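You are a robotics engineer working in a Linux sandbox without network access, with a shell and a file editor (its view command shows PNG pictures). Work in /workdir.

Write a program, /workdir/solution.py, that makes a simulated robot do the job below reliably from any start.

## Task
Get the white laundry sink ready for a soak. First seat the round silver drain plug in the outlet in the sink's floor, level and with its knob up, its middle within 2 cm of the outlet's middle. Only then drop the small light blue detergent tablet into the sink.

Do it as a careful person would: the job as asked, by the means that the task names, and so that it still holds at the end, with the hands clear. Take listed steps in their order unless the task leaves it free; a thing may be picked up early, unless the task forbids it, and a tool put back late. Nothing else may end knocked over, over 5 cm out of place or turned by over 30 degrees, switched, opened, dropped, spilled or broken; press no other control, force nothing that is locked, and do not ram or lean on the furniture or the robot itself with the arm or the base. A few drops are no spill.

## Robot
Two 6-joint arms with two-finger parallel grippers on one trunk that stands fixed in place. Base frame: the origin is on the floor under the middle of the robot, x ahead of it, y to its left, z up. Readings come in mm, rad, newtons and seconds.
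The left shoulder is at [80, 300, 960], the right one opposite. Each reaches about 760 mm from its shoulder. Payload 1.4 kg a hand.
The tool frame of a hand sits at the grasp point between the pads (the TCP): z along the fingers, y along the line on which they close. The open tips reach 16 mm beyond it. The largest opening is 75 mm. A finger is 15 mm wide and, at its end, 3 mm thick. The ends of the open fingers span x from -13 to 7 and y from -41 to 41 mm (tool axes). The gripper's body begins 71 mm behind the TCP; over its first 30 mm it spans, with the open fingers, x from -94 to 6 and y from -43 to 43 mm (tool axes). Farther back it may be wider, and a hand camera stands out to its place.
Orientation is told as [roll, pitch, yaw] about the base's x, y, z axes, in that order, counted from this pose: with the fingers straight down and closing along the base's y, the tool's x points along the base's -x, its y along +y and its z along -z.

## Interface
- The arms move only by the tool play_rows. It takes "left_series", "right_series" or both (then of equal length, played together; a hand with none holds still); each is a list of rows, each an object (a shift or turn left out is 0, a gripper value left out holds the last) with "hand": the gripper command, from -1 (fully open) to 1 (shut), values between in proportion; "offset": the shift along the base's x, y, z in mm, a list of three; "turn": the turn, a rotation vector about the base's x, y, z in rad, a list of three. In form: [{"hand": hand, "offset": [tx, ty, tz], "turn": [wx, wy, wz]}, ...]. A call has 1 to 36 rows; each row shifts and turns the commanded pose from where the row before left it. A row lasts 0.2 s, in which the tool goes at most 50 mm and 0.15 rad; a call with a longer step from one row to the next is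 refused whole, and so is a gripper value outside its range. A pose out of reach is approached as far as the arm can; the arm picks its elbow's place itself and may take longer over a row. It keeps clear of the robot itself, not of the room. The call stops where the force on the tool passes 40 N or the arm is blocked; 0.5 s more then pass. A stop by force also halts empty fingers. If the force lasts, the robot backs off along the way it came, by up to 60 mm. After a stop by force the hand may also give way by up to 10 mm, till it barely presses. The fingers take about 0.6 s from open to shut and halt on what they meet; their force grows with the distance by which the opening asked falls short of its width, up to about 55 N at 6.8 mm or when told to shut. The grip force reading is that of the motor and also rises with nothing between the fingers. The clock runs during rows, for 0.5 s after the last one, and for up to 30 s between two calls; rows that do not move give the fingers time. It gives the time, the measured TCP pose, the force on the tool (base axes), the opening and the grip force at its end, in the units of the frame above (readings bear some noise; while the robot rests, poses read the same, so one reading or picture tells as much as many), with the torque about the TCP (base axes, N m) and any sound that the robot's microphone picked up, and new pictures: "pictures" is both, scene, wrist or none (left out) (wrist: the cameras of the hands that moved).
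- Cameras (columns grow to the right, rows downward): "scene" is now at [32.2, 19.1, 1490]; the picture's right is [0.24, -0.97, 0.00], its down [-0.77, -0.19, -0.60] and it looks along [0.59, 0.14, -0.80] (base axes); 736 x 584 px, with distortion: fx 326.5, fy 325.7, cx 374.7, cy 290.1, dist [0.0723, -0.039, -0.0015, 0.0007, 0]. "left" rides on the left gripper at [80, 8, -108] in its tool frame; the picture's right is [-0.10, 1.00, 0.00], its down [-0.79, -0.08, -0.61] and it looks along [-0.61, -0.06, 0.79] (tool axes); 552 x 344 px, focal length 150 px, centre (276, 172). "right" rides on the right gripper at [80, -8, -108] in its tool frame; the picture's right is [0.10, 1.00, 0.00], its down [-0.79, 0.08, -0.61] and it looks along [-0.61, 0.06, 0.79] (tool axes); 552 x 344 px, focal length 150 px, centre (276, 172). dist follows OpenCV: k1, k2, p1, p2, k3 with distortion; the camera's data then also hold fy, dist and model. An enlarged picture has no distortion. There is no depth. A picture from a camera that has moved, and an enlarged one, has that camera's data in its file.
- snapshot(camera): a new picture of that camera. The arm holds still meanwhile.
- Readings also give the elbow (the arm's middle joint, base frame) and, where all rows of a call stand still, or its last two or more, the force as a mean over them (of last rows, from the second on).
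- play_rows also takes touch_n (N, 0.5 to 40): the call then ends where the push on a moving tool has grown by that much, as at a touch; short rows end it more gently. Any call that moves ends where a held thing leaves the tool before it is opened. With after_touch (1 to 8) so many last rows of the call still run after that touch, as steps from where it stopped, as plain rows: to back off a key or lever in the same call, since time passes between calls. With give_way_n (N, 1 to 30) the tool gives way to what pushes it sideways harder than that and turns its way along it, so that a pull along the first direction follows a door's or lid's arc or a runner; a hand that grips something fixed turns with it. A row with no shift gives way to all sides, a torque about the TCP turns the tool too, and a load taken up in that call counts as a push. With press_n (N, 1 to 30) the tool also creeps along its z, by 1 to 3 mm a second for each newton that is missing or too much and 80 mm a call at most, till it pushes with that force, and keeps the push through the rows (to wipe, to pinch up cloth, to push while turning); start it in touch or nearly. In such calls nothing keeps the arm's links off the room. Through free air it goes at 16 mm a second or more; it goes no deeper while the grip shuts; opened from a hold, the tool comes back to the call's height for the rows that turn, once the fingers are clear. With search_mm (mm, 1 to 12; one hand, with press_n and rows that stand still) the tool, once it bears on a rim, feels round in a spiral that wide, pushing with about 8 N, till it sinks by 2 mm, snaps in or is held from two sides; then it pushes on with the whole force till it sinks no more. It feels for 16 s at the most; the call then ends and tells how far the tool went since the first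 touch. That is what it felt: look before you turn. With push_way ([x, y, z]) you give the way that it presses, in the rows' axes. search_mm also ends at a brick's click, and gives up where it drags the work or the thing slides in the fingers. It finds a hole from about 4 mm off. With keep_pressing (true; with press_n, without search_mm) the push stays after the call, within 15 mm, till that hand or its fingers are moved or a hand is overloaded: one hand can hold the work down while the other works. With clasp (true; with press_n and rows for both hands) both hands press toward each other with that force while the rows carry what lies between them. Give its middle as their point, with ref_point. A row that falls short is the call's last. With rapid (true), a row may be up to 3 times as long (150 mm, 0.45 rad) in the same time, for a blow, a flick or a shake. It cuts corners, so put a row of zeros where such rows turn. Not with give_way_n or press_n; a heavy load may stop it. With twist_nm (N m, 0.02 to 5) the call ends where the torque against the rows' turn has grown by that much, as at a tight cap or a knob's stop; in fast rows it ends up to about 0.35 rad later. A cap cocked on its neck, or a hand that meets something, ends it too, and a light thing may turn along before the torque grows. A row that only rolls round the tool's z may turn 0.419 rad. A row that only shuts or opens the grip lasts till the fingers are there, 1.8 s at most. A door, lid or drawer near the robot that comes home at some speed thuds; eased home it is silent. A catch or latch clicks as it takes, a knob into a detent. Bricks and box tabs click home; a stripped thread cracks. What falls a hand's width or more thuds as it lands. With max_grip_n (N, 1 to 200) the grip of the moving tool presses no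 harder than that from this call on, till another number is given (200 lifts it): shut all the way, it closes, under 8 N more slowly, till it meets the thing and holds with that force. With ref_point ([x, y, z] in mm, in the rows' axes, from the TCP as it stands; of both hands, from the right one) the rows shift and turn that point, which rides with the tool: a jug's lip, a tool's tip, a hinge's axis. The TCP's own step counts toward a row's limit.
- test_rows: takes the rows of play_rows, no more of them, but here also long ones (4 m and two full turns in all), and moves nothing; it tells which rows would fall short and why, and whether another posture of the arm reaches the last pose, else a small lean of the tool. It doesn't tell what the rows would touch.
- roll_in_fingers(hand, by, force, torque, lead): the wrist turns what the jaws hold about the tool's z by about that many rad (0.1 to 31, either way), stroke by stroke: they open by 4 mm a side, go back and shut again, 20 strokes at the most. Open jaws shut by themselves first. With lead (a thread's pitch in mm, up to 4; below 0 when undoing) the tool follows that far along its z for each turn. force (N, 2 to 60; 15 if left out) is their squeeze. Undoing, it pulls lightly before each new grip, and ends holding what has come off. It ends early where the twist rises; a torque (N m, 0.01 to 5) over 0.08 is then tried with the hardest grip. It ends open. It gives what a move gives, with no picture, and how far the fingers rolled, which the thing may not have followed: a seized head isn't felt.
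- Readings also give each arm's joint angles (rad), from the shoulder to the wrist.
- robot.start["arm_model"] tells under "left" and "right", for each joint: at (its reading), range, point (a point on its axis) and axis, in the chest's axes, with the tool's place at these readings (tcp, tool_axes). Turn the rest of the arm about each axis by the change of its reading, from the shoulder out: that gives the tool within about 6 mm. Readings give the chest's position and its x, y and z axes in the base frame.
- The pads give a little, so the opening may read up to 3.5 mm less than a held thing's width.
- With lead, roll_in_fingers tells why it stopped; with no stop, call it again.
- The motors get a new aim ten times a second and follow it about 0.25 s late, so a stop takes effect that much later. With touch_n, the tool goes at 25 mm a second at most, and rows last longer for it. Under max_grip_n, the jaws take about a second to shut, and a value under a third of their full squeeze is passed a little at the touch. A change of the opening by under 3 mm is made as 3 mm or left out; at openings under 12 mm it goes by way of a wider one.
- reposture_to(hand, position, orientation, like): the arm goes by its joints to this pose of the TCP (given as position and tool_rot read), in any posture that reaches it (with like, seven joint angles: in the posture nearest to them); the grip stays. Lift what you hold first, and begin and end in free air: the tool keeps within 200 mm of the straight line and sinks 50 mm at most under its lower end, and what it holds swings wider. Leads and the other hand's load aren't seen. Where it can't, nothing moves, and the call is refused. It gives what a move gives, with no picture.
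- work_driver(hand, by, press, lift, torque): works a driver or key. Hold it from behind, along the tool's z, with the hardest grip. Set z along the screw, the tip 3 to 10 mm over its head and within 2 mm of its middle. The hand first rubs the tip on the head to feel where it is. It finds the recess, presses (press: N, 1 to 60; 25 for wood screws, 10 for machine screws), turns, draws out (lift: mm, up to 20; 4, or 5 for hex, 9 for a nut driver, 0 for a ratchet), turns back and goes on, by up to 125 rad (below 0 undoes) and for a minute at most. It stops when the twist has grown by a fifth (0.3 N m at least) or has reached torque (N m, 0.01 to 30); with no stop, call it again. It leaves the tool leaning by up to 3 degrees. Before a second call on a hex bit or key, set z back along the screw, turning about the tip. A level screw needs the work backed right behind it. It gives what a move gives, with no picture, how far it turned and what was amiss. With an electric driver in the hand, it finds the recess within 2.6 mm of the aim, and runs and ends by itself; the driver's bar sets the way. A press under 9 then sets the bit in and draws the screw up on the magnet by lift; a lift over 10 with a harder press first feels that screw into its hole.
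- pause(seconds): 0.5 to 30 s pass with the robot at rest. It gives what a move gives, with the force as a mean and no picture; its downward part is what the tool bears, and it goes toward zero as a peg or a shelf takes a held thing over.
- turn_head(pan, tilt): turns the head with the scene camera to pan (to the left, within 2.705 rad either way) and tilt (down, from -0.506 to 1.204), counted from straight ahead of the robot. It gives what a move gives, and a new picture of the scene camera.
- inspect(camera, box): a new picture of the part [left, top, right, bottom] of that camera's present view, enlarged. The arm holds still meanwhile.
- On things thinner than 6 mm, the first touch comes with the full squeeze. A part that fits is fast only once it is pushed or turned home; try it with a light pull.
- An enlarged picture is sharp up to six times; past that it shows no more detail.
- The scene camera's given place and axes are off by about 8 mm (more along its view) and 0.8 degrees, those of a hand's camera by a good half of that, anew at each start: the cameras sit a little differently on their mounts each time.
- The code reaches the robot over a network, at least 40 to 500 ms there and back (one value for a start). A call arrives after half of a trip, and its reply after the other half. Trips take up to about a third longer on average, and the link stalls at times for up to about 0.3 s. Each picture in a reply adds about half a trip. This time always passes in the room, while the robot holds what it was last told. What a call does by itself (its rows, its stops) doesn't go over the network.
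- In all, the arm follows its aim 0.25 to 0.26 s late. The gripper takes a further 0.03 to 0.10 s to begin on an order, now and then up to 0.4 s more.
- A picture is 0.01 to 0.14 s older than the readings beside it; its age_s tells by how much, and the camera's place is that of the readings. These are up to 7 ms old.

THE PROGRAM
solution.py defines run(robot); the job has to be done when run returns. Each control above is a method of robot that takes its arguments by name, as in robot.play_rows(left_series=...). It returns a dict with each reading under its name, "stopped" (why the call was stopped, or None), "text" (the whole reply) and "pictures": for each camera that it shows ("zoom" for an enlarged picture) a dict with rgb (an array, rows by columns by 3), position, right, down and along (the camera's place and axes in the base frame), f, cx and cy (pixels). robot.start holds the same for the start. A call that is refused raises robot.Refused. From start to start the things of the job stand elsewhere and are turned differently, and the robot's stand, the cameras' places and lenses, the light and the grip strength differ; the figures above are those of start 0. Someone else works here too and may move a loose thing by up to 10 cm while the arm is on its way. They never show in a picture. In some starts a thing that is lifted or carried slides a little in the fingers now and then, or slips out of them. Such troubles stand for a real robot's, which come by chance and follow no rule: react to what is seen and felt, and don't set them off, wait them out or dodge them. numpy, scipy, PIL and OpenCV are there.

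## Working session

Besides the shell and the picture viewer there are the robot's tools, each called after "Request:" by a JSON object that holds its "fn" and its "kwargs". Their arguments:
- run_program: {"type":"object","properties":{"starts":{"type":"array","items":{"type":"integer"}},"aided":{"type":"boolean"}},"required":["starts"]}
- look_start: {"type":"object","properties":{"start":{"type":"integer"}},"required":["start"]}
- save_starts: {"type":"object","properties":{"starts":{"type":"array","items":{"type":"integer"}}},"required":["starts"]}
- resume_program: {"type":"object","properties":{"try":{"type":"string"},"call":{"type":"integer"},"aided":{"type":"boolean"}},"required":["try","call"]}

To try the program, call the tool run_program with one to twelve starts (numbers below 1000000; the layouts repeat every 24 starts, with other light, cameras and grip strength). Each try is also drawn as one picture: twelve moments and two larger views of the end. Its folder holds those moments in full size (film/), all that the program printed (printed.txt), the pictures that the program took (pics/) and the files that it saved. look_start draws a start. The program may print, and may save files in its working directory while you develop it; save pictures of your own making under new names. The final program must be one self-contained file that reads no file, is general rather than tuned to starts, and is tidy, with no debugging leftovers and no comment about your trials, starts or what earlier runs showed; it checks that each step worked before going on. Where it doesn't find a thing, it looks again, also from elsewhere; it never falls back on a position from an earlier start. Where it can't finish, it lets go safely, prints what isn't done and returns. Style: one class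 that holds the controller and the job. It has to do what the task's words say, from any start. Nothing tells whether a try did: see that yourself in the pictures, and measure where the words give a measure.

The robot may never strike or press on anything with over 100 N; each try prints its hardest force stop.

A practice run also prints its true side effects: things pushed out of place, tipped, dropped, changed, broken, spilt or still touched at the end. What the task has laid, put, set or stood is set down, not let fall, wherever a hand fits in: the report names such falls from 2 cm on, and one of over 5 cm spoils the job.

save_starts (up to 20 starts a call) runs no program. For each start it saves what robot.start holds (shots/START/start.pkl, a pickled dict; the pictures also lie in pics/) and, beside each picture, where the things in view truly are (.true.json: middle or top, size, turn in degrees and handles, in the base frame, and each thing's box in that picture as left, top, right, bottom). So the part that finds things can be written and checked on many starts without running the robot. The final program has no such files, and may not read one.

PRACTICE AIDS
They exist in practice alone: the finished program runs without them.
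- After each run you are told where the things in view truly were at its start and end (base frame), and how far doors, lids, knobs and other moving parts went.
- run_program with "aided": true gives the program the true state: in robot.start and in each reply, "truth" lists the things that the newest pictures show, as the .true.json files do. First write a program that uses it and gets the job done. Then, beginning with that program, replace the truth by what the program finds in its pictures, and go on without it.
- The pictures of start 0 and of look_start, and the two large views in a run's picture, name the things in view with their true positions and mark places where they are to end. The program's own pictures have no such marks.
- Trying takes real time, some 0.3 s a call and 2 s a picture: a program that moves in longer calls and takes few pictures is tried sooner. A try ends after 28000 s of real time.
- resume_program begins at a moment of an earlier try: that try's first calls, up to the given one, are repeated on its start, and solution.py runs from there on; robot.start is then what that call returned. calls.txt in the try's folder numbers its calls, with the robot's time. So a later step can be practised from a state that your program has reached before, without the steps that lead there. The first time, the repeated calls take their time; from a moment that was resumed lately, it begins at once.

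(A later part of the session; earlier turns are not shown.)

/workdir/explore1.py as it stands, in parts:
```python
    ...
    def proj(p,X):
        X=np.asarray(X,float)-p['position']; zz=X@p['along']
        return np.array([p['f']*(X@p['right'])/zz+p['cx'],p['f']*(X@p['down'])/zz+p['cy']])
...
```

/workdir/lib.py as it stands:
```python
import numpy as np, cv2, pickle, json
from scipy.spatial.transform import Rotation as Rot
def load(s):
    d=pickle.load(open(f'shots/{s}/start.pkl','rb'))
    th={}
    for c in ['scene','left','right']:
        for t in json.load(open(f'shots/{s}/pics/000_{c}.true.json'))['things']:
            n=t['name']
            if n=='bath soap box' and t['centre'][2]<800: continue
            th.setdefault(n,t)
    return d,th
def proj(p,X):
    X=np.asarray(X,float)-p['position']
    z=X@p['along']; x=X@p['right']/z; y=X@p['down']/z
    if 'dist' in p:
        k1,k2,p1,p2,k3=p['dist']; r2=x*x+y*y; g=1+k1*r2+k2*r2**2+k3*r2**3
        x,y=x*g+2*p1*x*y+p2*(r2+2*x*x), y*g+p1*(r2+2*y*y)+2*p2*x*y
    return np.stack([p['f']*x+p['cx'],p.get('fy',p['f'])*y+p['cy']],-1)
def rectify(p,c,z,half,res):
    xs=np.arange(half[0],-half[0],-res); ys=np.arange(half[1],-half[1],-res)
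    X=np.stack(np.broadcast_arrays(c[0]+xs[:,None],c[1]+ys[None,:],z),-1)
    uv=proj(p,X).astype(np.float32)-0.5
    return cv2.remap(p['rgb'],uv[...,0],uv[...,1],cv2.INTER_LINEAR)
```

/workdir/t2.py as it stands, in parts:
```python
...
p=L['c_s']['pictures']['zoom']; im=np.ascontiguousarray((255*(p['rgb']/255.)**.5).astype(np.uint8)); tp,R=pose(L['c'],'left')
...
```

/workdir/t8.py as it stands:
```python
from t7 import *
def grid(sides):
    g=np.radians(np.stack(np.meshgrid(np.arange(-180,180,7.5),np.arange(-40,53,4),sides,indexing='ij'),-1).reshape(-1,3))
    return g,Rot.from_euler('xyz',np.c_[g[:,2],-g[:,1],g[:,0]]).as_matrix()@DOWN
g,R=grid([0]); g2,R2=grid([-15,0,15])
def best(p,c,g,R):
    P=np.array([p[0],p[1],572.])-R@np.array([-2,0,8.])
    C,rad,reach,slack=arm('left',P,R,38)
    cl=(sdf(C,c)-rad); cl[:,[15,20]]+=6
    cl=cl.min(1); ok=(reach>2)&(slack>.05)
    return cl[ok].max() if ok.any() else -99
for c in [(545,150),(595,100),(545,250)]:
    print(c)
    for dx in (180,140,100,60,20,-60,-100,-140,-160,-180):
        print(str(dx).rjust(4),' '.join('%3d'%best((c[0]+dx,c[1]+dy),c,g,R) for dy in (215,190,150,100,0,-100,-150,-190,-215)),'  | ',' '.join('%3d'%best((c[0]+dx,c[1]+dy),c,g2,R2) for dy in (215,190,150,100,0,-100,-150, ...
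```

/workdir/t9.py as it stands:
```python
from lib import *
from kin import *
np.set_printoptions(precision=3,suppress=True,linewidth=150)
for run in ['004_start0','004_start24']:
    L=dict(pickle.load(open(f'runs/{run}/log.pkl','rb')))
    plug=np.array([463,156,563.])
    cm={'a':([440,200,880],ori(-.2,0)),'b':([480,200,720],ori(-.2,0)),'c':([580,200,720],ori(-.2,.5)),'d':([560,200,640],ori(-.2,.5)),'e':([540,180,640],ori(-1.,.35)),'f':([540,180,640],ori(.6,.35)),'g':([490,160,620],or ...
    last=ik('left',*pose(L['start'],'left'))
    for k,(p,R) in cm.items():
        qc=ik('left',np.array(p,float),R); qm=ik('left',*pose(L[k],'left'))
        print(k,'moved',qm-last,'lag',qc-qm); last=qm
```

```bash
cd /workdir; cat t7.py; cat t11.py; cat explore2.py; nproc; free -g
```

```text
from lib import *
from kin import *
def arm(h,P,R,opening):
    base=np.array([60.,300. if h=='left' else -300.,960.]); ez=np.array([0,0,1.])
    W=P+R@np.array([-44.,0,-166.7])-base
    az=np.arctan2(W[:,1],W[:,0]); er=np.c_[np.cos(az),np.sin(az),0*az]; en=np.cross(ez,er)
    dot=lambda a,b:(a*b).sum(-1)
    z=R[:,:,2]; pitch=np.arctan2(dot(z,er),z[:,2])%(2*np.pi); q5=np.arcsin(dot(z,en))
    r=dot(W,er)-20-73.8*np.sin(pitch); hh=W[:,2]-73.8*np.cos(pitch)
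    D=np.hypot(r,hh); a,b=264.,252.3
    e=np.arccos(np.clip((D*D-a*a-b*b)/(2*a*b),-1,1)); q2=np.arctan2(r,hh)-np.arctan2(b*np.sin(e),a+b*np.cos(e)); q3=e+.240
    d=lambda a:np.sin(a)[:,None]*er+np.cos(a)[:,None]*ez
    x5=d(pitch+np.pi/2); q6=np.arctan2(dot(np.cross(x5,R[:,:,0]),z),dot(x5,R[:,:,0])); q4=pitch-q2-q3
    S=base+20*er; E=S+264*d(q2); f=d(q2+q3); K=E+60*d(q2+q3-np.pi/2); J4=K+245*f; J5=J4+73.8*d(pitch); n5=-x5
    out=[(S+t*(E-S),36) for t in(.6,.8)]
    for s in(-1,1): out+= [(E+s*16*en,37),(K+s*16*en+40*f,32)]
    for t in(.35,.5,.65,.8): out.append((K+t*245*f,30))
    out+=[(J4,42),(J5+10*n5,40),(J5+50*n5,34)]
    T=lambda x,y,z:P+R@np.array([x,y,z],float)
    out+=[(T(-44,0,-135),32),(T(-44,0,-105),32),(T(88,8 if h=='left' else -8,-116),19),(T(30,0,-120),10)]
    w=opening/2
    for s in(-1,1):
        out+=[(T(-8,s*(w+5),-12),10),(T(-22,s*(w+14),-42),20),(T(-22,s*(w+18),-72),22),(T(-66,s*(w+18),-78),22),(T(-80,s*25,-80),18)]
    C=np.stack([o[0] for o in out],1); rad=np.array([o[1] for o in out])
    slack=np.minimum.reduce([1.536-abs(q4),1.536-abs(q5),2.06-abs(q6),2.06-q2])
    return C,rad,a+b-D,slack
def sdf(C,c):
    x,y,z=C[...,0]-c[0],C[...,1]-c[1],C[...,2]
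    t=np.clip((z-550)/300,0,1)*20
    qx,qy=abs(x)-(217+t+4-40),abs(y)-(252+t+4-40)
    s=np.hypot(np.maximum(qx,0),np.maximum(qy,0))+np.minimum(np.maximum(qx,qy),0)-40
    return np.minimum(np.hypot(np.maximum(abs(s)-4,0),np.maximum(z-855,0)),z-550)
if __name__=='__main__':
  g=np.radians(np.stack(np.meshgrid(np.arange(-140,101,5),np.arange(-20,56,2.5),[0],indexing='ij'),-1).reshape(-1,3))
  R=Rot.from_euler('xyz',np.c_[g[:,2],-g[:,1],g[:,0]]).as_matrix()@DOWN
  def table(p,c,h='left'):
    C,rad,reach,slack=arm(h,np.array([p[0],p[1],574.]),R,40)
    cl=(sdf(C,c)-rad); 
    return cl.min(1),reach,slack,cl.argmin(1)
  for s in range(24):
    d,th=load(s); c=th['laundry sink inside']['top']; txt=''
    for p in (th['plug']['centre'],th['laundry sink plug hole']['top']):
        cl,reach,slack,who=table(p,c); ok=(reach>3)&(slack>.05)&(cl>8)
        if not ok.any(): txt+=f' NONE {cl[(reach>0)&(slack>0)].max() if (reach>0).any() else reach.max()}'; continue
        txt+=f'   {p[:2]} tilt {np.degrees(g[ok,1].min()):.0f}..{np.degrees(g[ok,1].max()):.0f} yaw {np.degrees(g[ok,0].min()):.0f}..{np.degrees(g[ok,0].max()):.0f}'
    print(s,txt)
from lib import *
data=pickle.load(open('circ.pkl','rb'))
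def grads(p,s):
    g=np.log(p['rgb'].astype(np.float32).mean(2)+12); g=cv2.GaussianBlur(g,(0,0),s)-cv2.GaussianBlur(g,(0,0),3*s)
    return cv2.Sobel(g,cv2.CV_32F,1,0)/8,cv2.Sobel(g,cv2.CV_32F,0,1)/8
th=np.linspace(0,2*np.pi,90,endpoint=False); U=np.c_[np.cos(th),np.sin(th),0*th]
def score(p,G,pts):
    uv=proj(p,pts).astype(np.float32)-.5; t=np.roll(uv,-1,1)-np.roll(uv,1,1); t/=np.linalg.norm(t,axis=2,keepdims=True)
    gx,gy=[cv2.remap(g,uv[...,0],uv[...,1],cv2.INTER_LINEAR) for g in G]
    return np.sqrt(np.abs(gx*t[...,1]-gy*t[...,0])+.002)-np.sqrt(np.abs(gx*t[...,0]+gy*t[...,1])+.002)
maps={'p':[],'o':[]}; ims=[]
for run,k,n,p,c in data:
    u=proj(p,c)
    if not(80<u[0]<470 and 50<u[1]<290): continue
    G=grads(p,1.0); r0,z0=(33.8,2) if n=='p' else (29,0)
    v=c-p['position']; d=np.linalg.norm(v); v/=d; a=np.cross(v,[0,0,1]); a/=np.linalg.norm(a); b=np.cross(a,v)
    g=np.stack(np.meshgrid(np.arange(-4,4.1,.33),np.arange(-4,4.1,.33),np.arange(-.04,.041,.005)*d),-1).reshape(-1,3)@np.array([a,b,v])+c
    s=score(p,G,g[:,None]+U*r0+[0,0,z0]).mean(1); cc=g[s.argmax()]
    print(run,k,n,(np.array([a,b,v])@(cc-c)).round(1),round(d),'elev',round(np.degrees(np.arcsin(-v[2]))),s.max().round(3))
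    rs=np.arange(2,48,.25); zs=np.arange(30,-8,-.25)
    m=np.array([score(p,G,cc+U[None]*rs[:,None,None]+[0,0,z]).mean(1) for z in zs]); maps[n].append(m)
out=np.hstack([np.mean(maps[n],0)/np.mean(maps[n],0).max() for n in 'po'])
im=cv2.resize(np.clip(out*255,0,255).astype(np.uint8),None,fx=4,fy=4,interpolation=cv2.INTER_NEAREST); im=cv2.applyColorMap(im,cv2.COLORMAP_INFERNO)
for z in range(-5,30,5): y=int((30-z)*16); cv2.line(im,(0,y),(1500,y),(90,90,90)); cv2.putText(im,str(z),(0,y),0,.5,(255,255,255))
for o in(0,736):
  for r in range(5,48,5): x=o+int((r-2)*16); cv2.line(im,(x,0),(x,700),(90,90,90)); cv2.putText(im,str(r),(x,14),0,.5,(255,255,255))
cv2.imwrite('pics/a.png',im)
import pickle
def run(robot):
    log=[]
    def keep(tag,r):
        log.append((tag,{k:v for k,v in r.items() if k not in('text',)})); return r
    def z(tag,cam,box): return keep(tag,robot.inspect(camera=cam,box=box))
    def proj(p,X):
        X=np.asarray(X,float)-p['position']; zz=X@p['along']
        return np.array([p['f']*(X@p['right'])/zz+p['cx'],p['f']*(X@p['down'])/zz+p['cy']])
    keep('start',robot.start)
    T={t['name']:t for t in robot.start['truth']}
    hole=np.array(T['laundry sink plug hole']['top']); plug=np.array(T['plug']['centre']); c=hole-[30,0,0]
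    r=keep('head',robot.turn_head(pan=0.1,tilt=0.95)); sc=r['pictures']['scene']
    def around(tag,cam,p,X,w):
        u=proj(p,X); W,H=p['rgb'].shape[1],p['rgb'].shape[0]; hh=w*H/W
        u=np.clip(u,[w,hh],[W-w,H-hh])
        return z(tag,cam,[int(u[0]-w),int(u[1]-hh),int(u[0]+w),int(u[1]+hh)])
    around('floor','scene',sc,hole,110)
    around('sink','scene',sc,hole+[0,-100,260],260)
    around('tower','scene',sc,c+[80,-530,310],130)
    cmd=pose(r,'left')
    def go(tag,p,R,pics=True,w=70):
        nonlocal cmd
        p=np.array(p,float)
        r=keep(tag,move(robot,'left',*cmd,p,R,pictures='wrist' if pics else 'none')); cmd=(p,R); log[-1][1]['cmd']=cmd
        if r['stopped'] or 'out of reach' in r['text']: print(tag,r['stopped'],[l for l in r['text'].split('\n') if 'reach' in l])
        if pics:
            pic=r['pictures']['left']
            around(tag+'_p','left',pic,plug,w); around(tag+'_o','left',pic,hole,w)
        return r
    r=go('a',[c[0]-110,c[1]+60,880],ori(0,0),w=40)
    around('a_all','left',r['pictures']['left'],c,120)
    r=go('b',[c[0]-80,c[1]-90,720],ori(-.3,0.05),w=50)
    az=np.arctan2(plug[1]-300,plug[0]-60); far=np.hypot(plug[1]-300,plug[0]-60)>600
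    R=ori(az,np.radians(46 if far else 30)); back=np.array([np.cos(az),np.sin(az),0])
    r=go('c',plug+[0,0,130]-20*back,R,w=60)
    z('c_tips','left',[215,120,345,200])
    around('c_s','scene',sc,plug+[-120,60,200],170)
    r=go('d',plug+[0,0,70]-10*back,R,w=60)
    for k in range(0,60,5):
        t=robot.test_rows(left_series=[{'offset':(back*k+[0,0,-60]).tolist()}]); q=ik('left',cmd[0]+back*k+[0,0,-60],R)
        if 'short' in t['text']: print(k,None if q is None else q[2].round(3),t['text'][:130]); break
        last=q
    print('last ok q3',last if last is None else last[2])
    r=go('e',plug+[0,0,45]-10*back,R,w=60)
    p=cmd[0]
    for i,d in enumerate([[0,0,6]]*4+[[0,0,-6]]*4+[[0,3,0]]*3+[[0,-3,0]]*3+[[-4,0,0]]*3+[[4,0,0]]*3):
        p=p+d; go(f's{i}',p,R,pics=False)
    r=go('f',plug+[0,0,130]-20*back,R,pics=False)
    r=go('g',[c[0]-80,c[1]+30,760],ori(-.1,0.1),w=50)
    r=go('h',[c[0]-110,c[1]+60,900],ori(0,0),pics=False)
    cmd=pose(r,'right'); p=np.array([c[0]-90,c[1]-440,990.]); R=ori(0,.35)
    r=keep('r',move(robot,'right',*cmd,p,R,pictures='both')); cmd=(p,R)
    T.update({t['name']:t for t in r['truth']}); tab=np.array(T['detergent tablet']['centre'])
    around('r_t','right',r['pictures']['right'],tab,40); z('r_tips','right',[207,120,337,200])
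    p=tab+[-15,0,55]; R=ori(0,.7)
    r=keep('r2',move(robot,'right',*cmd,p,R,pictures='both')); cmd=(p,R)
    around('r2_t','right',r['pictures']['right'],tab,50)
    pickle.dump(log,open('log.pkl','wb'))
2
               total        used        free      shared  buff/cache   available
Mem:               3           0           3           0           0           3
Swap:              0           0           0
```

View /workdir/start0/pics/000_scene.png

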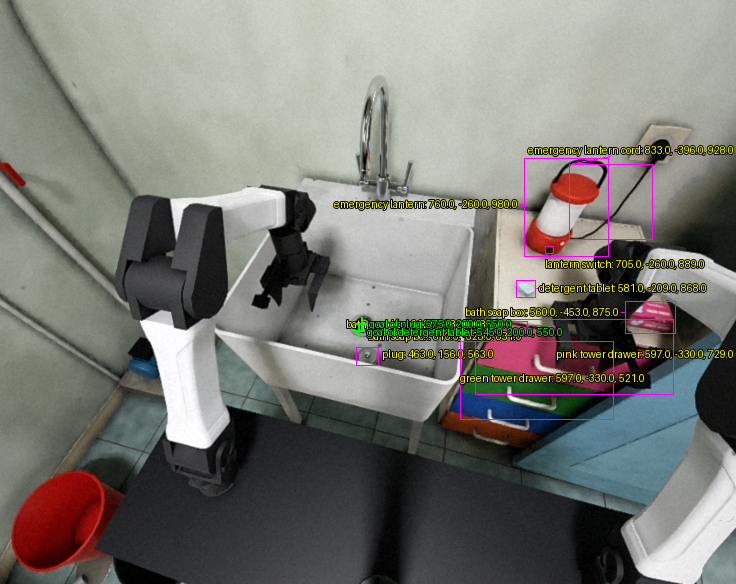

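```bash
cd /workdir; ls runs/005_start9 runs/005_start9/pics | head -80; cat t3.py; cat t4.py; cat mont.py; cat tab.py; python3 tab.py | head -30
```

```text
runs/005_start9:
calls.txt
film
film.png
log.pkl
pics
printed.txt
solution.py

runs/005_start9/pics:
000_left.json
000_left.png
000_right.json
000_right.png
000_scene.json
000_scene.png
001_scene.json
001_scene.png
002_zoom.json
002_zoom.png
003_zoom.json
003_zoom.png
004_zoom.json
004_zoom.png
005_left.json
005_left.png
006_zoom.json
006_zoom.png
007_zoom.json
007_zoom.png
009_zoom.json
009_zoom.png
010_left.json
010_left.png
011_zoom.json
011_zoom.png
012_zoom.json
012_zoom.png
014_left.json
014_left.png
015_zoom.json
015_zoom.png
016_zoom.json
016_zoom.png
017_zoom.json
017_zoom.png
018_zoom.json
018_zoom.png
019_left.json
019_left.png
021_zoom.json
021_zoom.png
022_zoom.json
022_zoom.png
036_left.json
036_left.png
037_zoom.json
037_zoom.png
038_zoom.json
038_zoom.png
066_left.json
066_left.png
067_zoom.json
067_zoom.png
068_zoom.json
068_zoom.png
071_right.json
071_right.png
071_scene.json
071_scene.png
072_zoom.json
072_zoom.png
073_zoom.json
073_zoom.png
074_right.json
074_right.png
074_scene.json
074_scene.png
075_zoom.json
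075_zoom.png
from lib import *
from kin import *
from scipy.optimize import least_squares
def blobs(p,c,half=(230,260),res=1.0):
    im=rectify(p,c,550,half,res); g=im.astype(np.float32).mean(2)
    valid=cv2.erode((g>0).astype(np.uint8),np.ones((13,13)))
    g=np.log(g+5)
    d=cv2.GaussianBlur(g,(0,0),7)-cv2.GaussianBlur(g,(0,0),1.5)
    n,lab,st,cen=cv2.connectedComponentsWithStats(((d>0.09)&(valid>0)).astype(np.uint8))
    out=[]
    for i in range(1,n):
        w,h,a=st[i,2],st[i,3],st[i,4]
        if 12<a<250 and max(w,h)<1.4*min(w,h) and a>0.6*w*h:
            out.append([c[0]+half[0]-cen[i,1]*res,c[1]+half[1]-cen[i,0]*res,a])
    # ring
    dark=(cv2.GaussianBlur(im.mean(2),(0,0),.7)<0.4*np.median(im.mean(2)[valid>0])).astype(np.uint8)
    cs,hi=cv2.findContours(dark,cv2.RETR_CCOMP,cv2.CHAIN_APPROX_NONE)
    ring=None
    for k,cc in enumerate(cs):
        if hi[0][k][3]<0 and hi[0][k][2]>=0 and 1800<cv2.contourArea(cc)<3400:
            e=cv2.fitEllipse(cc); ring=[c[0]+half[0]-e[0][1]*res,c[1]+half[1]-e[0][0]*res,e[1]]
    return np.array(out).reshape(-1,3),ring,im
if __name__=='__main__':
  for run in ['004_start0','004_start24']:
    L=dict(pickle.load(open(f'runs/{run}/log.pkl','rb')))
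    for k,cam in [('floor','zoom'),('sink2','zoom'),('a_h','zoom'),('b_h','zoom')]:
        b,ring,im=blobs(L[k]['pictures'][cam],(545,200))
        print(k,ring); 
        if ring: print(np.round(b-[ring[0],ring[1],0],1).tolist())
  L=dict(pickle.load(open(f'runs/004_start0/log.pkl','rb')))
  p=L['sink2']['pictures']['zoom']
  a=rectify(p,(545,200),550,(330,330),1.); b=rectify(p,(545,200),850,(330,330),1.)
  cv2.imwrite('pics/a.png',np.hstack([a,b])[...,::-1])
from t3 import *
import sys
LM=np.array([[162.9,3.3],[140.8,40.7],[112.2,-71.5],[84.5,3.4],[-1.5,156.8],[-60.7,-70.5],[-65.1,-188.8],[-103.7,-226.2],[-115.5,158],[-184,84],[0,0]])
def pnp(p,hole,hint=None):
    b,ring,im=blobs(p,(hole[0]-30,hole[1]))
    pts=b[:,:2]
    if ring: pts=np.vstack([pts,ring[:2]])
    if len(pts)<4: return None
    W=LM+hole[:2]
    # match by similarity search
    best=None
    for i in range(len(pts)):
      for j in range(len(W)):
        if np.linalg.norm(pts[i]-W[j])>45: continue
        for a in np.radians(np.arange(-8,8.1,1)):
          for s in(.94,.97,1,1.03,1.06):
            Rm=s*np.array([[np.cos(a),-np.sin(a)],[np.sin(a),np.cos(a)]])
            q=(pts-pts[i])@Rm.T+W[j]; D=np.linalg.norm(q[:,None]-W[None],axis=2); dm=D.min(1)
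            sc=np.maximum(0,1-dm/9).sum()
            if best is None or sc>best[0]: best=(sc,D.argmin(1),dm<9)
    if best is None or best[2].sum()<4: return None
    uv=proj(p,np.c_[pts[best[2]],np.full(best[2].sum(),550.)]); X=np.c_[W[best[1][best[2]]],np.full(best[2].sum(),550.)]
    def cam(x):
        Rr=Rot.from_rotvec(x[3:]).as_matrix(); return dict(p,position=p['position']+x[:3],right=Rr@p['right'],down=Rr@p['down'],along=Rr@p['along'])
    f=least_squares(lambda x:np.r_[(proj(cam(x),X)-uv).ravel()/p['f']*300,x[:3]/30,x[3:]/.2],np.zeros(6),loss='soft_l1',x_scale=[1,1,1,.01,.01,.01])
    return f.x,len(X),np.abs(f.fun[:-6]).max()
if __name__=='__main__':
  np.set_printoptions(precision=1,suppress=True)
  for run in sys.argv[1:]:
    L=dict(pickle.load(open(f'runs/{run}/log.pkl','rb'))); print(run)
    hole=np.array([t['top'] for t in L['start']['truth'] if 'hole' in t['name']][0])
    for k in 'abcdefghijk':
      for kk,c in((k+'_h','zoom'),(k,'left')):
        p=L[kk]['pictures'][c]; o=pnp(p,hole)
        if o is None: continue
        x,n,e=o; tp,R=pose(L[k],'left'); Rr=Rot.from_rotvec(x[3:]).as_matrix()
        print(kk.ljust(4),n,round(e,1),'cam',x[:3],'rot base',np.degrees(x[3:]),'tool',np.degrees(R.T@x[3:]),'tcp',x[:3]+(Rr-np.eye(3))@(tp-p['position']))
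import sys
from PIL import Image, ImageDraw
def mont(files,out,cols=3,w=None):
    ims=[Image.open(f).convert('RGB') for f in files]
    if w: ims=[i.resize((w,int(i.height*w/i.width))) for i in ims]
    W=max(i.width for i in ims);H=max(i.height for i in ims)
    rows=(len(ims)+cols-1)//cols
    m=Image.new('RGB',(W*cols,H*rows))
    for k,(i,f) in enumerate(zip(ims,files)):
        ImageDraw.Draw(i).text((3,3),'/'.join(f.split('/')[-3::2]),fill=(255,255,0))
        m.paste(i,((k%cols)*W,(k//cols)*H))
    m.save(out)
if __name__=='__main__':
    mont(sys.argv[4:],sys.argv[1],int(sys.argv[2]),int(sys.argv[3]))
import json,pickle,sys
for s in range(40):
    d=pickle.load(open(f'shots/{s}/start.pkl','rb'))
    th={}
    for c in ['scene','left','right']:
        for t in json.load(open(f'shots/{s}/pics/000_{c}.true.json'))['things']:
            th.setdefault(t['name'],t)
    p=th.get('plug',{});h=th.get('laundry sink plug hole',{});t=th.get('detergent tablet',{});si=th.get('laundry sink inside',{})
    print(s,'plug',p.get('centre'),p.get('size'),p.get('tilt'),'hole',h.get('top'),h.get('size'),'sink',si.get('top'),si.get('size'),si.get('yaw'),'tab',t.get('centre'),t.get('size'),t.get('yaw'),'lant',th.get('emergency lantern',{}).get('centre'),d['head pan, tilt'],d['chest position'])
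    if s<24: print('     ',sorted(set(th)-{'plug','laundry sink plug hole','detergent tablet','laundry sink inside'}))
0 plug [463.0, 156.0, 563.0] [68.0, 68.0, 27.0] 0 hole [575.0, 200.0, 550.0] [24.0, 24.0] sink [545.0, 200.0, 550.0] [504.0, 434.0] -90.0 tab [581.0, -209.0, 868.0] [36.0, 26.0, 16.0] 44.0 lant [760.0, -260.0, 980.0] [0.241, 0.923] [-0.2, 0.0, 960.0]
      ['bath soap box', 'emergency lantern', 'emergency lantern cord', 'green tower drawer', 'lantern switch', 'pink tower drawer']
1 plug [461.0, 137.0, 563.0] [68.0, 68.0, 27.0] 0 hole [575.0, 150.0, 550.0] [24.0, 24.0] sink [545.0, 150.0, 550.0] [504.0, 434.0] -90.0 tab [641.0, -362.0, 868.0] [36.0, 26.0, 16.0] 175.0 lant [760.0, -310.0, 980.0] [-0.049, 1.131] [-0.2, -0.2, 960.1]
      ['bath soap box', 'emergency lantern', 'green tower drawer', 'lantern switch', 'pink tower drawer']
2 plug [586.0, 107.0, 563.0] [68.0, 68.0, 27.0] 0 hole [575.0, 150.0, 550.0] [24.0, 24.0] sink [545.0, 150.0, 550.0] [504.0, 434.0] -90.0 tab [638.0, -259.0, 868.0] [36.0, 26.0, 16.0] -98.0 lant [760.0, -310.0, 980.0] [0.157, 1.016] [-0.1, 0.0, 960.1]
      ['bath soap box', 'emergency lantern', 'green tower drawer', 'lantern switch', 'pink tower drawer']
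3 plug [671.0, 119.0, 563.0] [68.0, 68.0, 27.0] 0 hole [625.0, 150.0, 550.0] [24.0, 24.0] sink [595.0, 150.0, 550.0] [504.0, 434.0] -90.0 tab [618.0, -286.0, 868.0] [36.0, 26.0, 16.0] -61.0 lant [810.0, -310.0, 980.0] [-0.155, 0.853] [-0.0, -0.1, 960.0]
      ['bath soap box', 'emergency lantern', 'green tower drawer', 'lantern switch', 'pink tower drawer']
4 plug [588.0, 73.0, 563.0] [68.0, 68.0, 27.0] 0 hole [625.0, 150.0, 550.0] [24.0, 24.0] sink [595.0, 150.0, 550.0] [504.0, 434.0] -90.0 tab [633.0, -241.0, 868.0] [36.0, 26.0, 16.0] -25.0 lant [810.0, -310.0, 980.0] [0.044, 0.958] [0.2, 0.1, 959.9]
      ['bath soap box', 'emergency lantern', 'green tower drawer', 'lantern switch', 'pink tower drawer']
5 plug [587.0, 104.0, 563.0] [68.0, 68.0, 27.0] 0 hole [575.0, 150.0, 550.0] [24.0, 24.0] sink [545.0, 150.0, 550.0] [504.0, 434.0] -90.0 tab [659.0, -224.0, 868.0] [36.0, 26.0, 16.0] 64.0 lant [760.0, -310.0, 980.0] [0.182, 1.1] [-0.0, -0.1, 960.0]
      ['bath soap box', 'emergency lantern', 'green tower drawer', 'lantern switch', 'pink tower drawer']
6 plug [406.0, 155.0, 563.0] [68.0, 68.0, 27.0] 0 hole [575.0, 250.0, 550.0] [24.0, 24.0] sink [545.0, 250.0, 550.0] [504.0, 434.0] -90.0 tab [557.0, -270.0, 868.0] [36.0, 26.0, 16.0] 158.0 lant [760.0, -210.0, 980.0] [0.194, 1.103] [0.1, 0.0, 959.8]
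      ['bath soap box', 'emergency lantern', 'emergency lantern cord', 'green tower drawer', 'lantern switch', 'pink tower drawer']
7 plug [590.0, 44.0, 563.0] [68.0, 68.0, 27.0] 0 hole [575.0, 100.0, 550.0] [24.0, 24.0] sink [545.0, 100.0, 550.0] [504.0, 434.0] -90.0 tab None None None lant [760.0, -360.0, 980.0] [-0.258, 1.086] [-0.2, 0.1, 960.0]
      ['bath soap box', 'emergency lantern', 'green tower drawer', 'lantern switch', 'pink tower drawer']
8 plug [539.0, 132.0, 563.0] [68.0, 68.0, 27.0] 0 hole [575.0, 150.0, 550.0] [24.0, 24.0] sink [545.0, 150.0, 550.0] [504.0, 434.0] -90.0 tab [628.0, -285.0, 868.0] [36.0, 26.0, 16.0] 113.0 lant [760.0, -310.0, 980.0] [0.194, 0.96] [0.2, -0.0, 959.9]
      ['bath soap box', 'emergency lantern', 'green tower drawer', 'lantern switch', 'pink tower drawer']
9 plug [551.0, 146.0, 563.0] [68.0, 68.0, 27.0] 0 hole [575.0, 150.0, 550.0] [24.0, 24.0] sink [545.0, 150.0, 550.0] [504.0, 434.0] -90.0 tab None None None lant [760.0, -310.0, 980.0] [-0.009, 0.963] [0.0, 0.0, 960.0]
      ['bath soap box', 'emergency lantern', 'green tower drawer', 'lantern switch', 'pink tower drawer']
10 plug [620.0, 1.0, 563.0] [68.0, 68.0, 27.0] 0 hole [575.0, 150.0, 550.0] [24.0, 24.0] sink [545.0, 150.0, 550.0] [504.0, 434.0] -90.0 tab [655.0, -336.0, 868.0] [36.0, 26.0, 16.0] -48.0 lant [760.0, -310.0, 980.0] [-0.056, 1.059] [0.1, -0.0, 960.0]
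      ['bath soap box', 'emergency lantern', 'green tower drawer', 'lantern switch', 'pink tower drawer']
11 plug [561.0, 75.0, 563.0] [68.0, 68.0, 27.0] 0 hole [625.0, 150.0, 550.0] [24.0, 24.0] sink [595.0, 150.0, 550.0] [504.0, 434.0] -90.0 tab [673.0, -326.0, 868.0] [36.0, 26.0, 16.0] -158.0 lant [810.0, -310.0, 980.0] [0.195, 1.155] [0.0, 0.1, 959.9]
      ['bath soap box', 'emergency lantern', 'green tower drawer', 'lantern switch', 'pink tower drawer']
12 plug [482.0, 112.0, 563.0] [68.0, 68.0, 27.0] 0 hole [575.0, 150.0, 550.0] [24.0, 24.0] sink [545.0, 150.0, 550.0] [504.0, 434.0] -90.0 tab [655.0, -281.0, 868.0] [36.0, 26.0, 16.0] -175.0 lant [760.0, -310.0, 980.0] [0.236, 0.899] [-0.2, 0.1, 960.1]
      ['bath soap box', 'emergency lantern', 'green tower drawer', 'lantern switch', 'pink tower drawer']
13 plug [497.0, 71.0, 563.0] [68.0, 68.0, 27.0] 0 hole [575.0, 150.0, 550.0] [24.0, 24.0] sink [545.0, 150.0, 550.0] [504.0, 434.0] -90.0 tab [513.0, -278.0, 868.0] [36.0, 26.0, 16.0] -180.0 lant [760.0, -310.0, 980.0] [-0.12, 1.122] [-0.2, 0.1, 959.9]
      ['bath soap box', 'emergency lantern', 'green tower drawer', 'lantern switch', 'pink tower drawer']
14 plug [485.0, -36.0, 563.0] [68.0, 68.0, 27.0] 0 hole [575.0, 100.0, 550.0] [24.0, 24.0] sink [545.0, 100.0, 550.0] [504.0, 434.0] -90.0 tab [511.0, -306.0, 868.0] [36.0, 26.0, 16.0] 64.0 lant [760.0, -360.0, 980.0] [0.164, 1.04] [-0.1, 0.1, 960.0]
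      ['bath soap box', 'emergency lantern', 'green tower drawer', 'lantern switch', 'pink tower drawer']
```

```bash
cd /workdir; P=runs/005_start9/pics; Q=runs/005_start11/pics; python3 mont.py pics/a.png 3 552 $P/002_zoom.png $P/003_zoom.png $P/004_zoom.png $P/005_left.png $P/009_zoom.png $P/014_left.png $P/015_zoom.png $P/071_right.png $P/074_right.png; python3 mont.py pics/b.png 3 552 $Q/005_left.png $Q/009_zoom.png $Q/006_zoom.png $Q/014_left.png $Q/015_zoom.png $Q/017_zoom.png $Q/019_left.png $Q/021_zoom.png $Q/018_zoom.png
```

```text
Traceback (most recent call last):
  File "/workdir/mont.py", line 14, in <module>
    mont(sys.argv[4:],sys.argv[1],int(sys.argv[2]),int(sys.argv[3]))
    ~~~~^^^^^^^^^^^^^^^^^^^^^^^^^^^^^^^^^^^^^^^^^^^^^^^^^^^^^^^^^^^^
  File "/workdir/mont.py", line 4, in mont
    ims=[Image.open(f).convert('RGB') for f in files]
         ~~~~~~~~~~^^^
FileNotFoundError: [Errno 2] No such file or directory: 'runs/005_start11/pics/009_zoom.png'
```

View /workdir/pics/a.png

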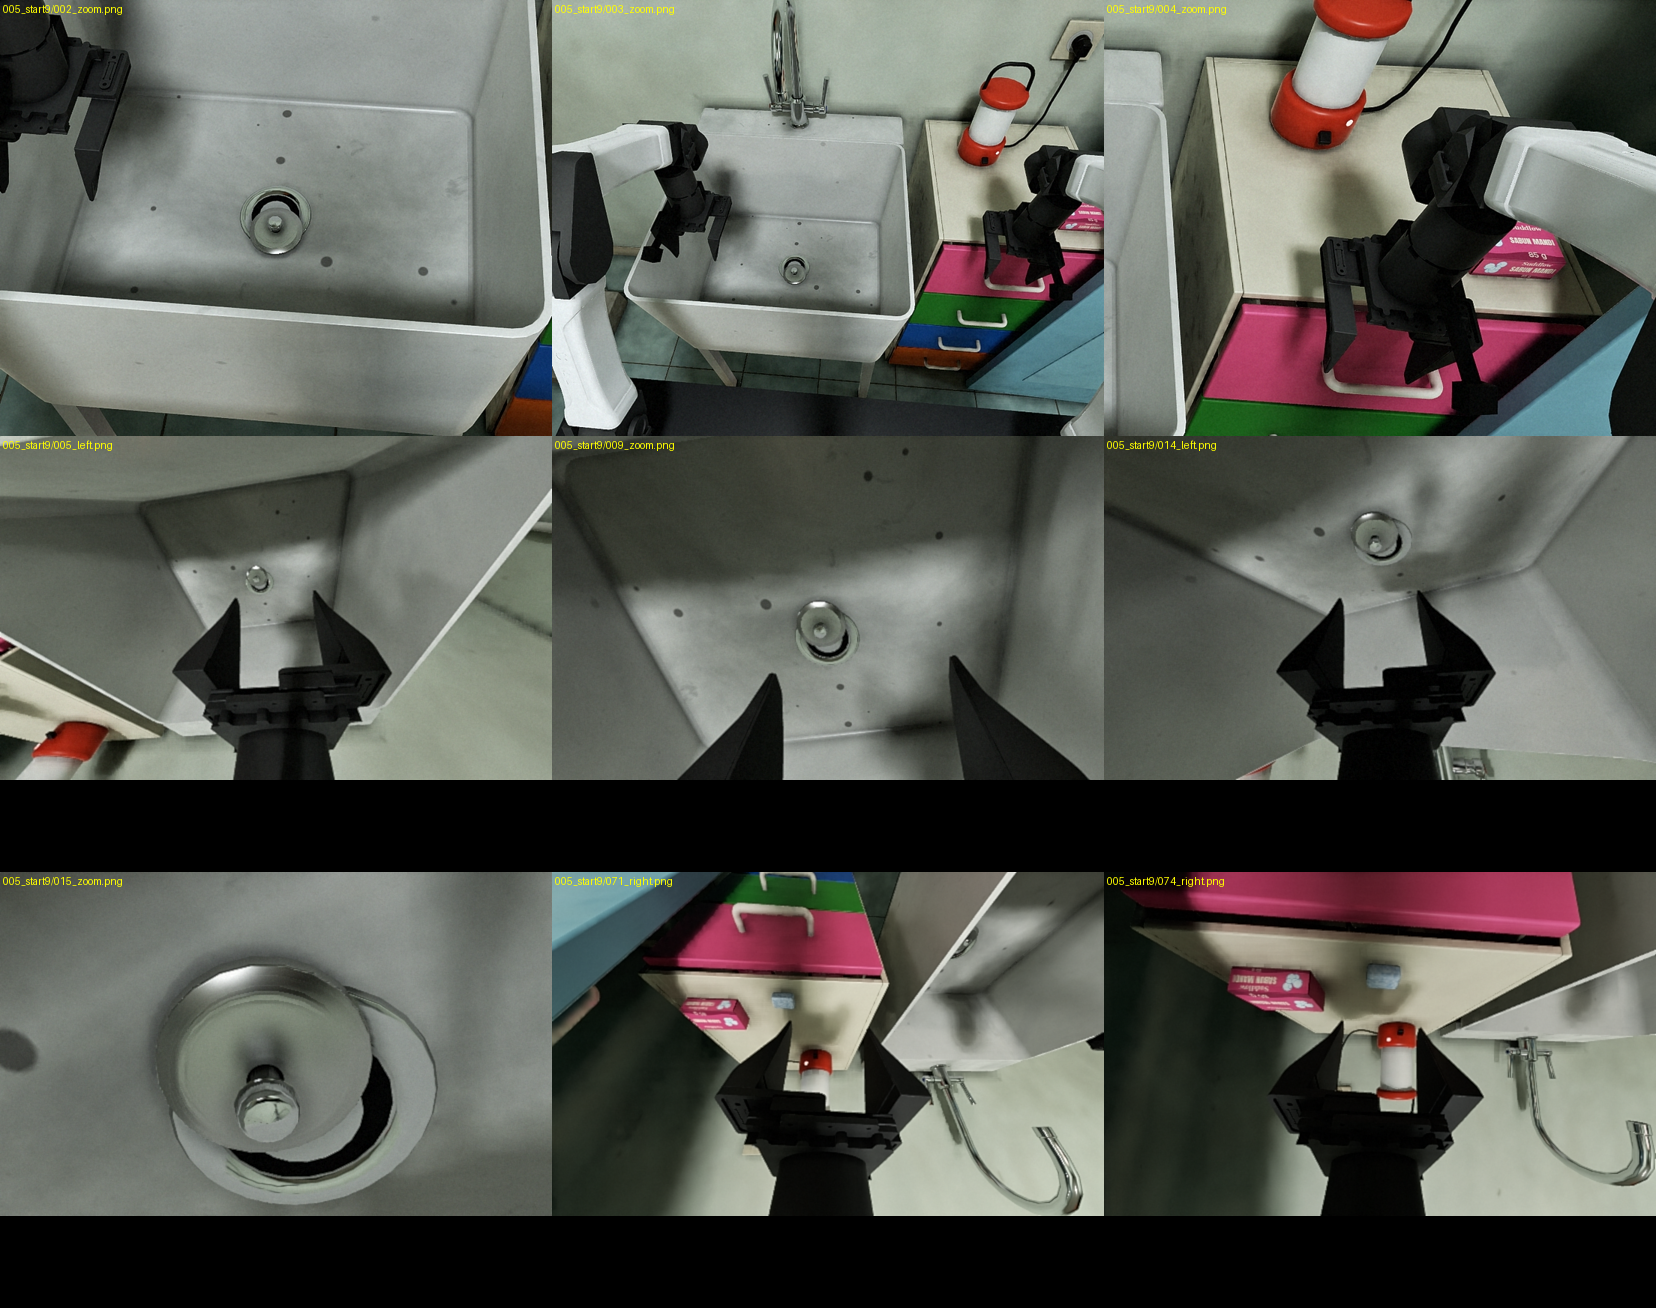

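View /workdir/pics/b.png

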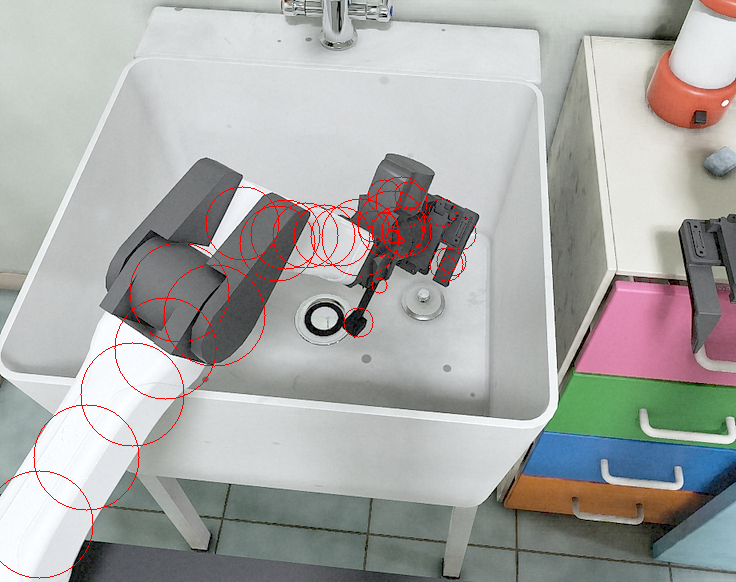

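```bash
cd /workdir; mkdir -p old; mv t1.py t2.py t5.py t6.py t8.py t9.py t10.py t12.py explore1.py old/ ; cat > u1.py <<'EOF'
from lib import *
import time
def rim_outline(n=400):
    a=np.linspace(0,2*np.pi,n,endpoint=False)
    return a
def find(p):
    step=2.5; c=np.array([600.,100.]); half=500.
    g=np.arange(-half,half,step)
    X=np.stack(np.broadcast_arrays(c[0]+g[:,None],c[1]+1.4*0+g[None,:],850.),-1)
    uv=proj(p,X).astype(np.float32)-.5
    lum=np.log(p['rgb'].astype(np.float32).min(2)+12)
    top=cv2.remap(lum,uv[...,0],uv[...,1],cv2.INTER_LINEAR,borderMode=cv2.BORDER_REPLICATE)
    top=cv2.GaussianBlur(top,(0,0),.8)
    ridge=cv2.morphologyEx(top,cv2.MORPH_TOPHAT,cv2.getStructuringElement(cv2.MORPH_ELLIPSE,(7,7)))
    ridge=np.clip(ridge/.08,0,1)
    k=np.arange(-350,350.1,step); best=[]
    for yaw in np.radians(np.arange(-20,20.1,1)):
        x=np.cos(yaw)*k[:,None]+np.sin(yaw)*k[None]; y=-np.sin(yaw)*k[:,None]+np.cos(yaw)*k[None]
        qx,qy=abs(x)-(241-45),abs(y)-(276-45)
        s=np.hypot(np.maximum(qx,0),np.maximum(qy,0))+np.minimum(np.maximum(qx,qy),0)-45
        K=np.exp(-(s/5)**2); K/=K.sum(); K2=np.exp(-(s/18)**2); K-=K2/K2.sum()
        r=cv2.filter2D(ridge,-1,K.astype(np.float32),borderType=cv2.BORDER_CONSTANT)
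        i,j=np.unravel_index(r.argmax(),r.shape)
        r2=r.copy(); r2[max(i-12,0):i+12,max(j-12,0):j+12]=0
        best.append((r[i,j],c[0]+g[i],c[1]+g[j],np.degrees(yaw),r2.max()))
    return max(best),ridge
ims=[]
for s in range(40):
    d,th=load(s); t=time.time(); b,r=find(d['pictures']['scene']); c=th['laundry sink inside']['top']
    print(s,np.round([b[0],b[4]],2),np.round([b[1]-c[0],b[2]-c[1],b[3]],1),round(time.time()-t,1))
    if s in(0,7,11,22): ims.append(r[::-1,::-1])
cv2.imwrite('pics/a.png',np.hstack(ims)*255)
EOF
python3 u1.py
```

```text
0 [0.29 0.16] [ 2.5 -5.   0. ] 0.4
1 [0.22 0.15] [-2.5  5.   0. ] 0.3
2 [0.19 0.14] [ -2.5 -10.    0. ] 0.4
3 [0.23 0.14] [ 5.  12.5  0. ] 0.3
4 [0.24 0.13] [-2.5 -2.5  0. ] 0.4
5 [0.23 0.16] [ 0.  12.5  0. ] 0.3
6 [0.2  0.14] [12.5 -2.5 -1. ] 0.3
7 [0.2  0.15] [ 5.  -2.5  0. ] 0.4
8 [0.2  0.12] [-5.   2.5  1. ] 0.3
9 [0.24 0.14] [5. 0. 1.] 0.4
10 [0.21 0.15] [  2.5 -10.    0. ] 0.4
11 [0.21 0.12] [10.   7.5  1. ] 0.4
12 [0.27 0.15] [10.  -7.5 -1. ] 0.4
13 [0.29 0.2 ] [2.5 7.5 1. ] 0.3
14 [0.24 0.14] [-7.5 32.5  0. ] 0.3
15 [0.29 0.21] [-2.5 -5.  -1. ] 0.3
16 [0.25 0.14] [ 5. -5.  0.] 0.3
17 [0.25 0.14] [ -7.5 -10.   -1. ] 0.4
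18 [0.22 0.16] [  0. -15.   0.] 0.4
19 [0.19 0.14] [-2.5  0.   0. ] 0.3
20 [0.28 0.15] [ 0.  -2.5  0. ] 0.4
21 [0.22 0.15] [10.  -2.5  0. ] 0.3
22 [0.21 0.15] [ 2.5 12.5  0. ] 0.3
23 [0.25 0.15] [15. -5. -1.] 0.3
24 [0.25 0.15] [  2.5 -10.   -1. ] 0.3
25 [0.21 0.18] [22.5 10.   0. ] 0.4
26 [0.19 0.13] [20.  0. -1.] 0.4
27 [0.23 0.14] [-7.5  0.   0. ] 0.4
28 [0.24 0.13] [5.  2.5 0. ] 0.4
29 [0.21 0.13] [10.   7.5  0. ] 0.4
30 [0.18 0.12] [  7.5 -10.    0. ] 0.3
31 [0.24 0.14] [10.  0.  0.] 0.3
32 [0.2  0.15] [-7.5 -2.5 -1. ] 0.4
33 [0.22 0.12] [5. 5. 0.] 0.4
34 [0.26 0.16] [ 7.5 10.   1. ] 0.4
35 [0.21 0.13] [ 12.5 -12.5   0. ] 0.4
36 [0.25 0.18] [25. 10. -1.] 0.4
37 [0.23 0.14] [ -7.5 -10.    0. ] 0.4
38 [0.22 0.15] [  2.5 -15.    0. ] 0.4
39 [0.18 0.13] [-2.5 10.   0. ] 0.4[ WARN:0@14.424] global loadsave.cpp:1063 imwrite_ Unsupported depth image for selected encoder is fallbacked to CV_8U.
```

```bash
cd /workdir; cat > u1.py <<'EOF'
from lib import *
import time
def find(p):
    step=2.5; c=np.array([600.,100.]); g=np.arange(-620,620,step)
    lum=np.log(p['rgb'].astype(np.float32).min(2)+12); best=[]
    for yaw in np.radians(np.arange(-20,20.1,1)):
        X=np.stack(np.broadcast_arrays(g[:,None],g[None,:],850.),-1)@Rot.from_euler('z',yaw).as_matrix().T+[*c,0]
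        uv=proj(p,X).astype(np.float32)-.5
        top=cv2.remap(lum,uv[...,0],uv[...,1],cv2.INTER_LINEAR,borderMode=cv2.BORDER_REPLICATE)
        score=0
        for axis,(half,run) in enumerate([(241,230),(276,195)]):
            im=top.T if axis else top
            ridge=np.clip(cv2.morphologyEx(cv2.blur(im,(7,1)),cv2.MORPH_TOPHAT,np.ones((7,1)))/.06,0,1)
            line=np.sqrt(np.maximum(cv2.blur(ridge,(int(2*run/step),3)),0)+.1)
            k=round(half/step); both=np.roll(line,k,0)+np.roll(line,-k,0)
            score=score+(both.T if axis else both)
        m=130; r=score[m:-m,m:-m]/4; Y=X[m:-m,m:-m]
        i,j=np.unravel_index(r.argmax(),r.shape)
        r2=r.copy(); r2[max(i-20,0):i+20,max(j-20,0):j+20]=0
        best.append((r[i,j],*Y[i,j,:2],np.degrees(yaw),r2.max()))
    return max(best)
for s in range(40):
    d,th=load(s); t=time.time(); b=find(d['pictures']['scene']); c=th['laundry sink inside']['top']
    print(s,np.round([b[0],b[4]],2),np.round([b[1]-c[0],b[2]-c[1],b[3]],1),end=' | ' if s%3<2 else '\n')
print(time.time()-t)
for run in ['004_start0','004_start24','005_start9','005_start10','005_start11']:
    L=dict(pickle.load(open(f'runs/{run}/log.pkl','rb'))); c=[t['top'] for t in L['start']['truth'] if t['name']=='laundry sink inside'][0]
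    for k,cam in(('head','scene'),('sink','zoom')):
        if k in L:
            b=find(L[k]['pictures'][cam]); print(run,k,np.round([b[0],b[4]],2),np.round([b[1]-c[0],b[2]-c[1],b[3]],1))
EOF
python3 u1.py
```

```text
0 [0.87 0.76] [ 2.5 -7.5  0. ] | 1 [0.81 0.74] [0.  2.5 0. ] | 2 [0.76 0.76] [ -2.5 -22.5   0. ]
3 [0.77 0.71] [ 5.  12.5  0. ] | 4 [0.81 0.69] [-2.5 -2.5  0. ] | 5 [0.78 0.72] [ 0. 10.  0.]
6 [0.75 0.74] [12.5 -4.2 -1. ] | 7 [0.73 0.72] [ 5. -5.  0.] | 8 [0.75 0.65] [-3.4  1.5  1. ]
9 [0.79 0.71] [ 4.2 -3.4  1. ] | 10 [0.77 0.73] [  2.5 -10.    0. ] | 11 [0.77 0.67] [11.5  5.1  1. ]
12 [0.78 0.7 ] [10.7 -6.7 -1. ] | 13 [0.91 0.8 ] [1.5 6.6 1. ] | 14 [0.81 0.71] [-7.5 30.   0. ]
15 [0.87 0.8 ] [-3.4 -6.5 -1. ] | 16 [0.76 0.67] [ 5.  -7.5  0. ] | 17 [0.84 0.72] [ -6.8 -12.3  -1. ]
18 [0.8  0.74] [  0. -15.   0.] | 19 [0.71 0.7 ] [-2.5 -2.5  0. ] | 20 [0.86 0.76] [ 0.  -2.5  0. ]
21 [0.76 0.69] [10. -5.  0.] | 22 [0.8  0.74] [ 3.9 11.6  1. ] | 23 [0.76 0.7 ] [14.2 -5.1 -1. ]
24 [0.86 0.75] [  2.5 -12.5   0. ] | 25 [0.75 0.75] [-120.   10.    0.] | 26 [0.75 0.7 ] [20.  -2.5  0. ]
27 [0.78 0.67] [-10.   0.   0.] | 28 [0.77 0.67] [5. 0. 0.] | 29 [0.75 0.68] [10.  5.  0.]
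30 [0.71 0.64] [  5.  -12.5   0. ] | 31 [0.75 0.67] [10.  0.  0.] | 32 [0.77 0.74] [-6.7 -3.9 -1. ]
33 [0.76 0.65] [7.5 2.5 0. ] | 34 [0.84 0.72] [6.5 9.2 1. ] | 35 [0.78 0.72] [ 12.5 -12.5   0. ]
36 [0.77 0.75] [26.  8. -1.] | 37 [0.8  0.71] [ -7.5 -12.5   0. ] | 38 [0.7 0.7] [  2.5 -90.    0. ]
39 [0.71 0.68] [-2.5  7.5  0. ] | 0.5647964477539062
004_start0 head [0.88 0.76] [ 2.5 -7.5  0. ]
004_start0 sink [0.93 0.84] [ 2.5 -7.5  0. ]
004_start24 head [0.88 0.73] [  5. -10.   0.]
004_start24 sink [0.94 0.82] [  5. -10.   0.]
005_start9 head [0.77 0.69] [7.5 0.  0. ]
005_start9 sink [0.79 0.75] [7.5 0.  0. ]
005_start10 head [0.77 0.75] [  2.5 -12.5   0. ]
005_start10 sink [0.78 0.75] [  2.5 -12.5   0. ]
005_start11 head [0.75 0.66] [11.6  2.6  1. ]
005_start11 sink [0.8  0.71] [11.6  0.1  1. ]
```

```bash
cd /workdir; python3 t11.py | awk '{printf "%s | ", $0; if (NR%2==0) print ""}'
```

```text
005_start10 a p [-0.4  0.6 -2.8] 563 elev 49 0.143 | 005_start10 a o [ -1.7  -0.4 -17.3] 494 elev 60 0.444 | 
005_start10 b p [-0.   0.3  1.9] 379 elev 47 0.186 | 005_start10 b o [ -0.   -0.  -13.7] 342 elev 54 0.444 | 
005_start10 c p [ 0.6 -4.   8.6] 216 elev 45 0.037 | 005_start10 d p [ 0.9 -3.3  1.7] 175 elev 32 0.017 | 
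005_start10 e p [ 2.9 -1.7 -5.6] 161 elev 25 0.013 | 005_start10 g p [-0.4  1.3 -2.2] 445 elev 42 0.117 | 
005_start10 g o [ -1.7   0.3 -14.7] 368 elev 54 0.451 | 005_start11 a p [-2. -1.  0.] 492 elev 62 0.164 | 
005_start11 a o [ -1.   -0.4 -20. ] 499 elev 61 0.465 | 005_start11 b p [0.6 3.9 9.9] 330 elev 66 0.062 | 
005_start11 b o [ 3.9  3.9 -5.4] 361 elev 57 0.135 | 005_start11 c p [-0.7 -2.7  0. ] 267 elev 49 0.131 | 
005_start11 c o [ -1.   -3.  -11.8] 296 elev 43 0.441 | 005_start11 d p [-1.   0.9  0. ] 220 elev 45 0.138 | 
005_start11 d o [ -0.   -0.  -10.1] 252 elev 38 0.427 | 005_start11 g p [-3.  -0.4  1.8] 357 elev 66 0.135 | 
005_start11 g o [ -1.   -0.4 -15.7] 393 elev 56 0.481 | 005_start9 a p [-2.   1.   4.9] 486 elev 64 0.149 | 
005_start9 a o [ -1.4  -0.  -14.9] 495 elev 61 0.245 | 005_start9 b p [-0.4  1.3  4.9] 327 elev 59 0.157 | 
005_start9 b o [ -0.   -0.4 -13.6] 341 elev 55 0.221 | 005_start9 c p [-0.4  1.9  2.4] 241 elev 52 0.153 | 
005_start9 c o [  0.3   0.3 -10.2] 255 elev 48 0.234 | 005_start9 d p [-0.4  1.9  2. ] 196 elev 45 0.143 | 
005_start9 d o [ 0.3 -0.  -8.5] 212 elev 41 0.202 | 005_start9 e p [-0.4  1.9  1.8] 180 elev 39 0.132 | 
005_start9 e o [-0.   0.3 -7.9] 197 elev 35 0.138 | 005_start9 g p [-2.   1.3  5.4] 357 elev 58 0.149 | 
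005_start9 g o [ -1.   -0.4 -14.8] 369 elev 55 0.245 | 
```

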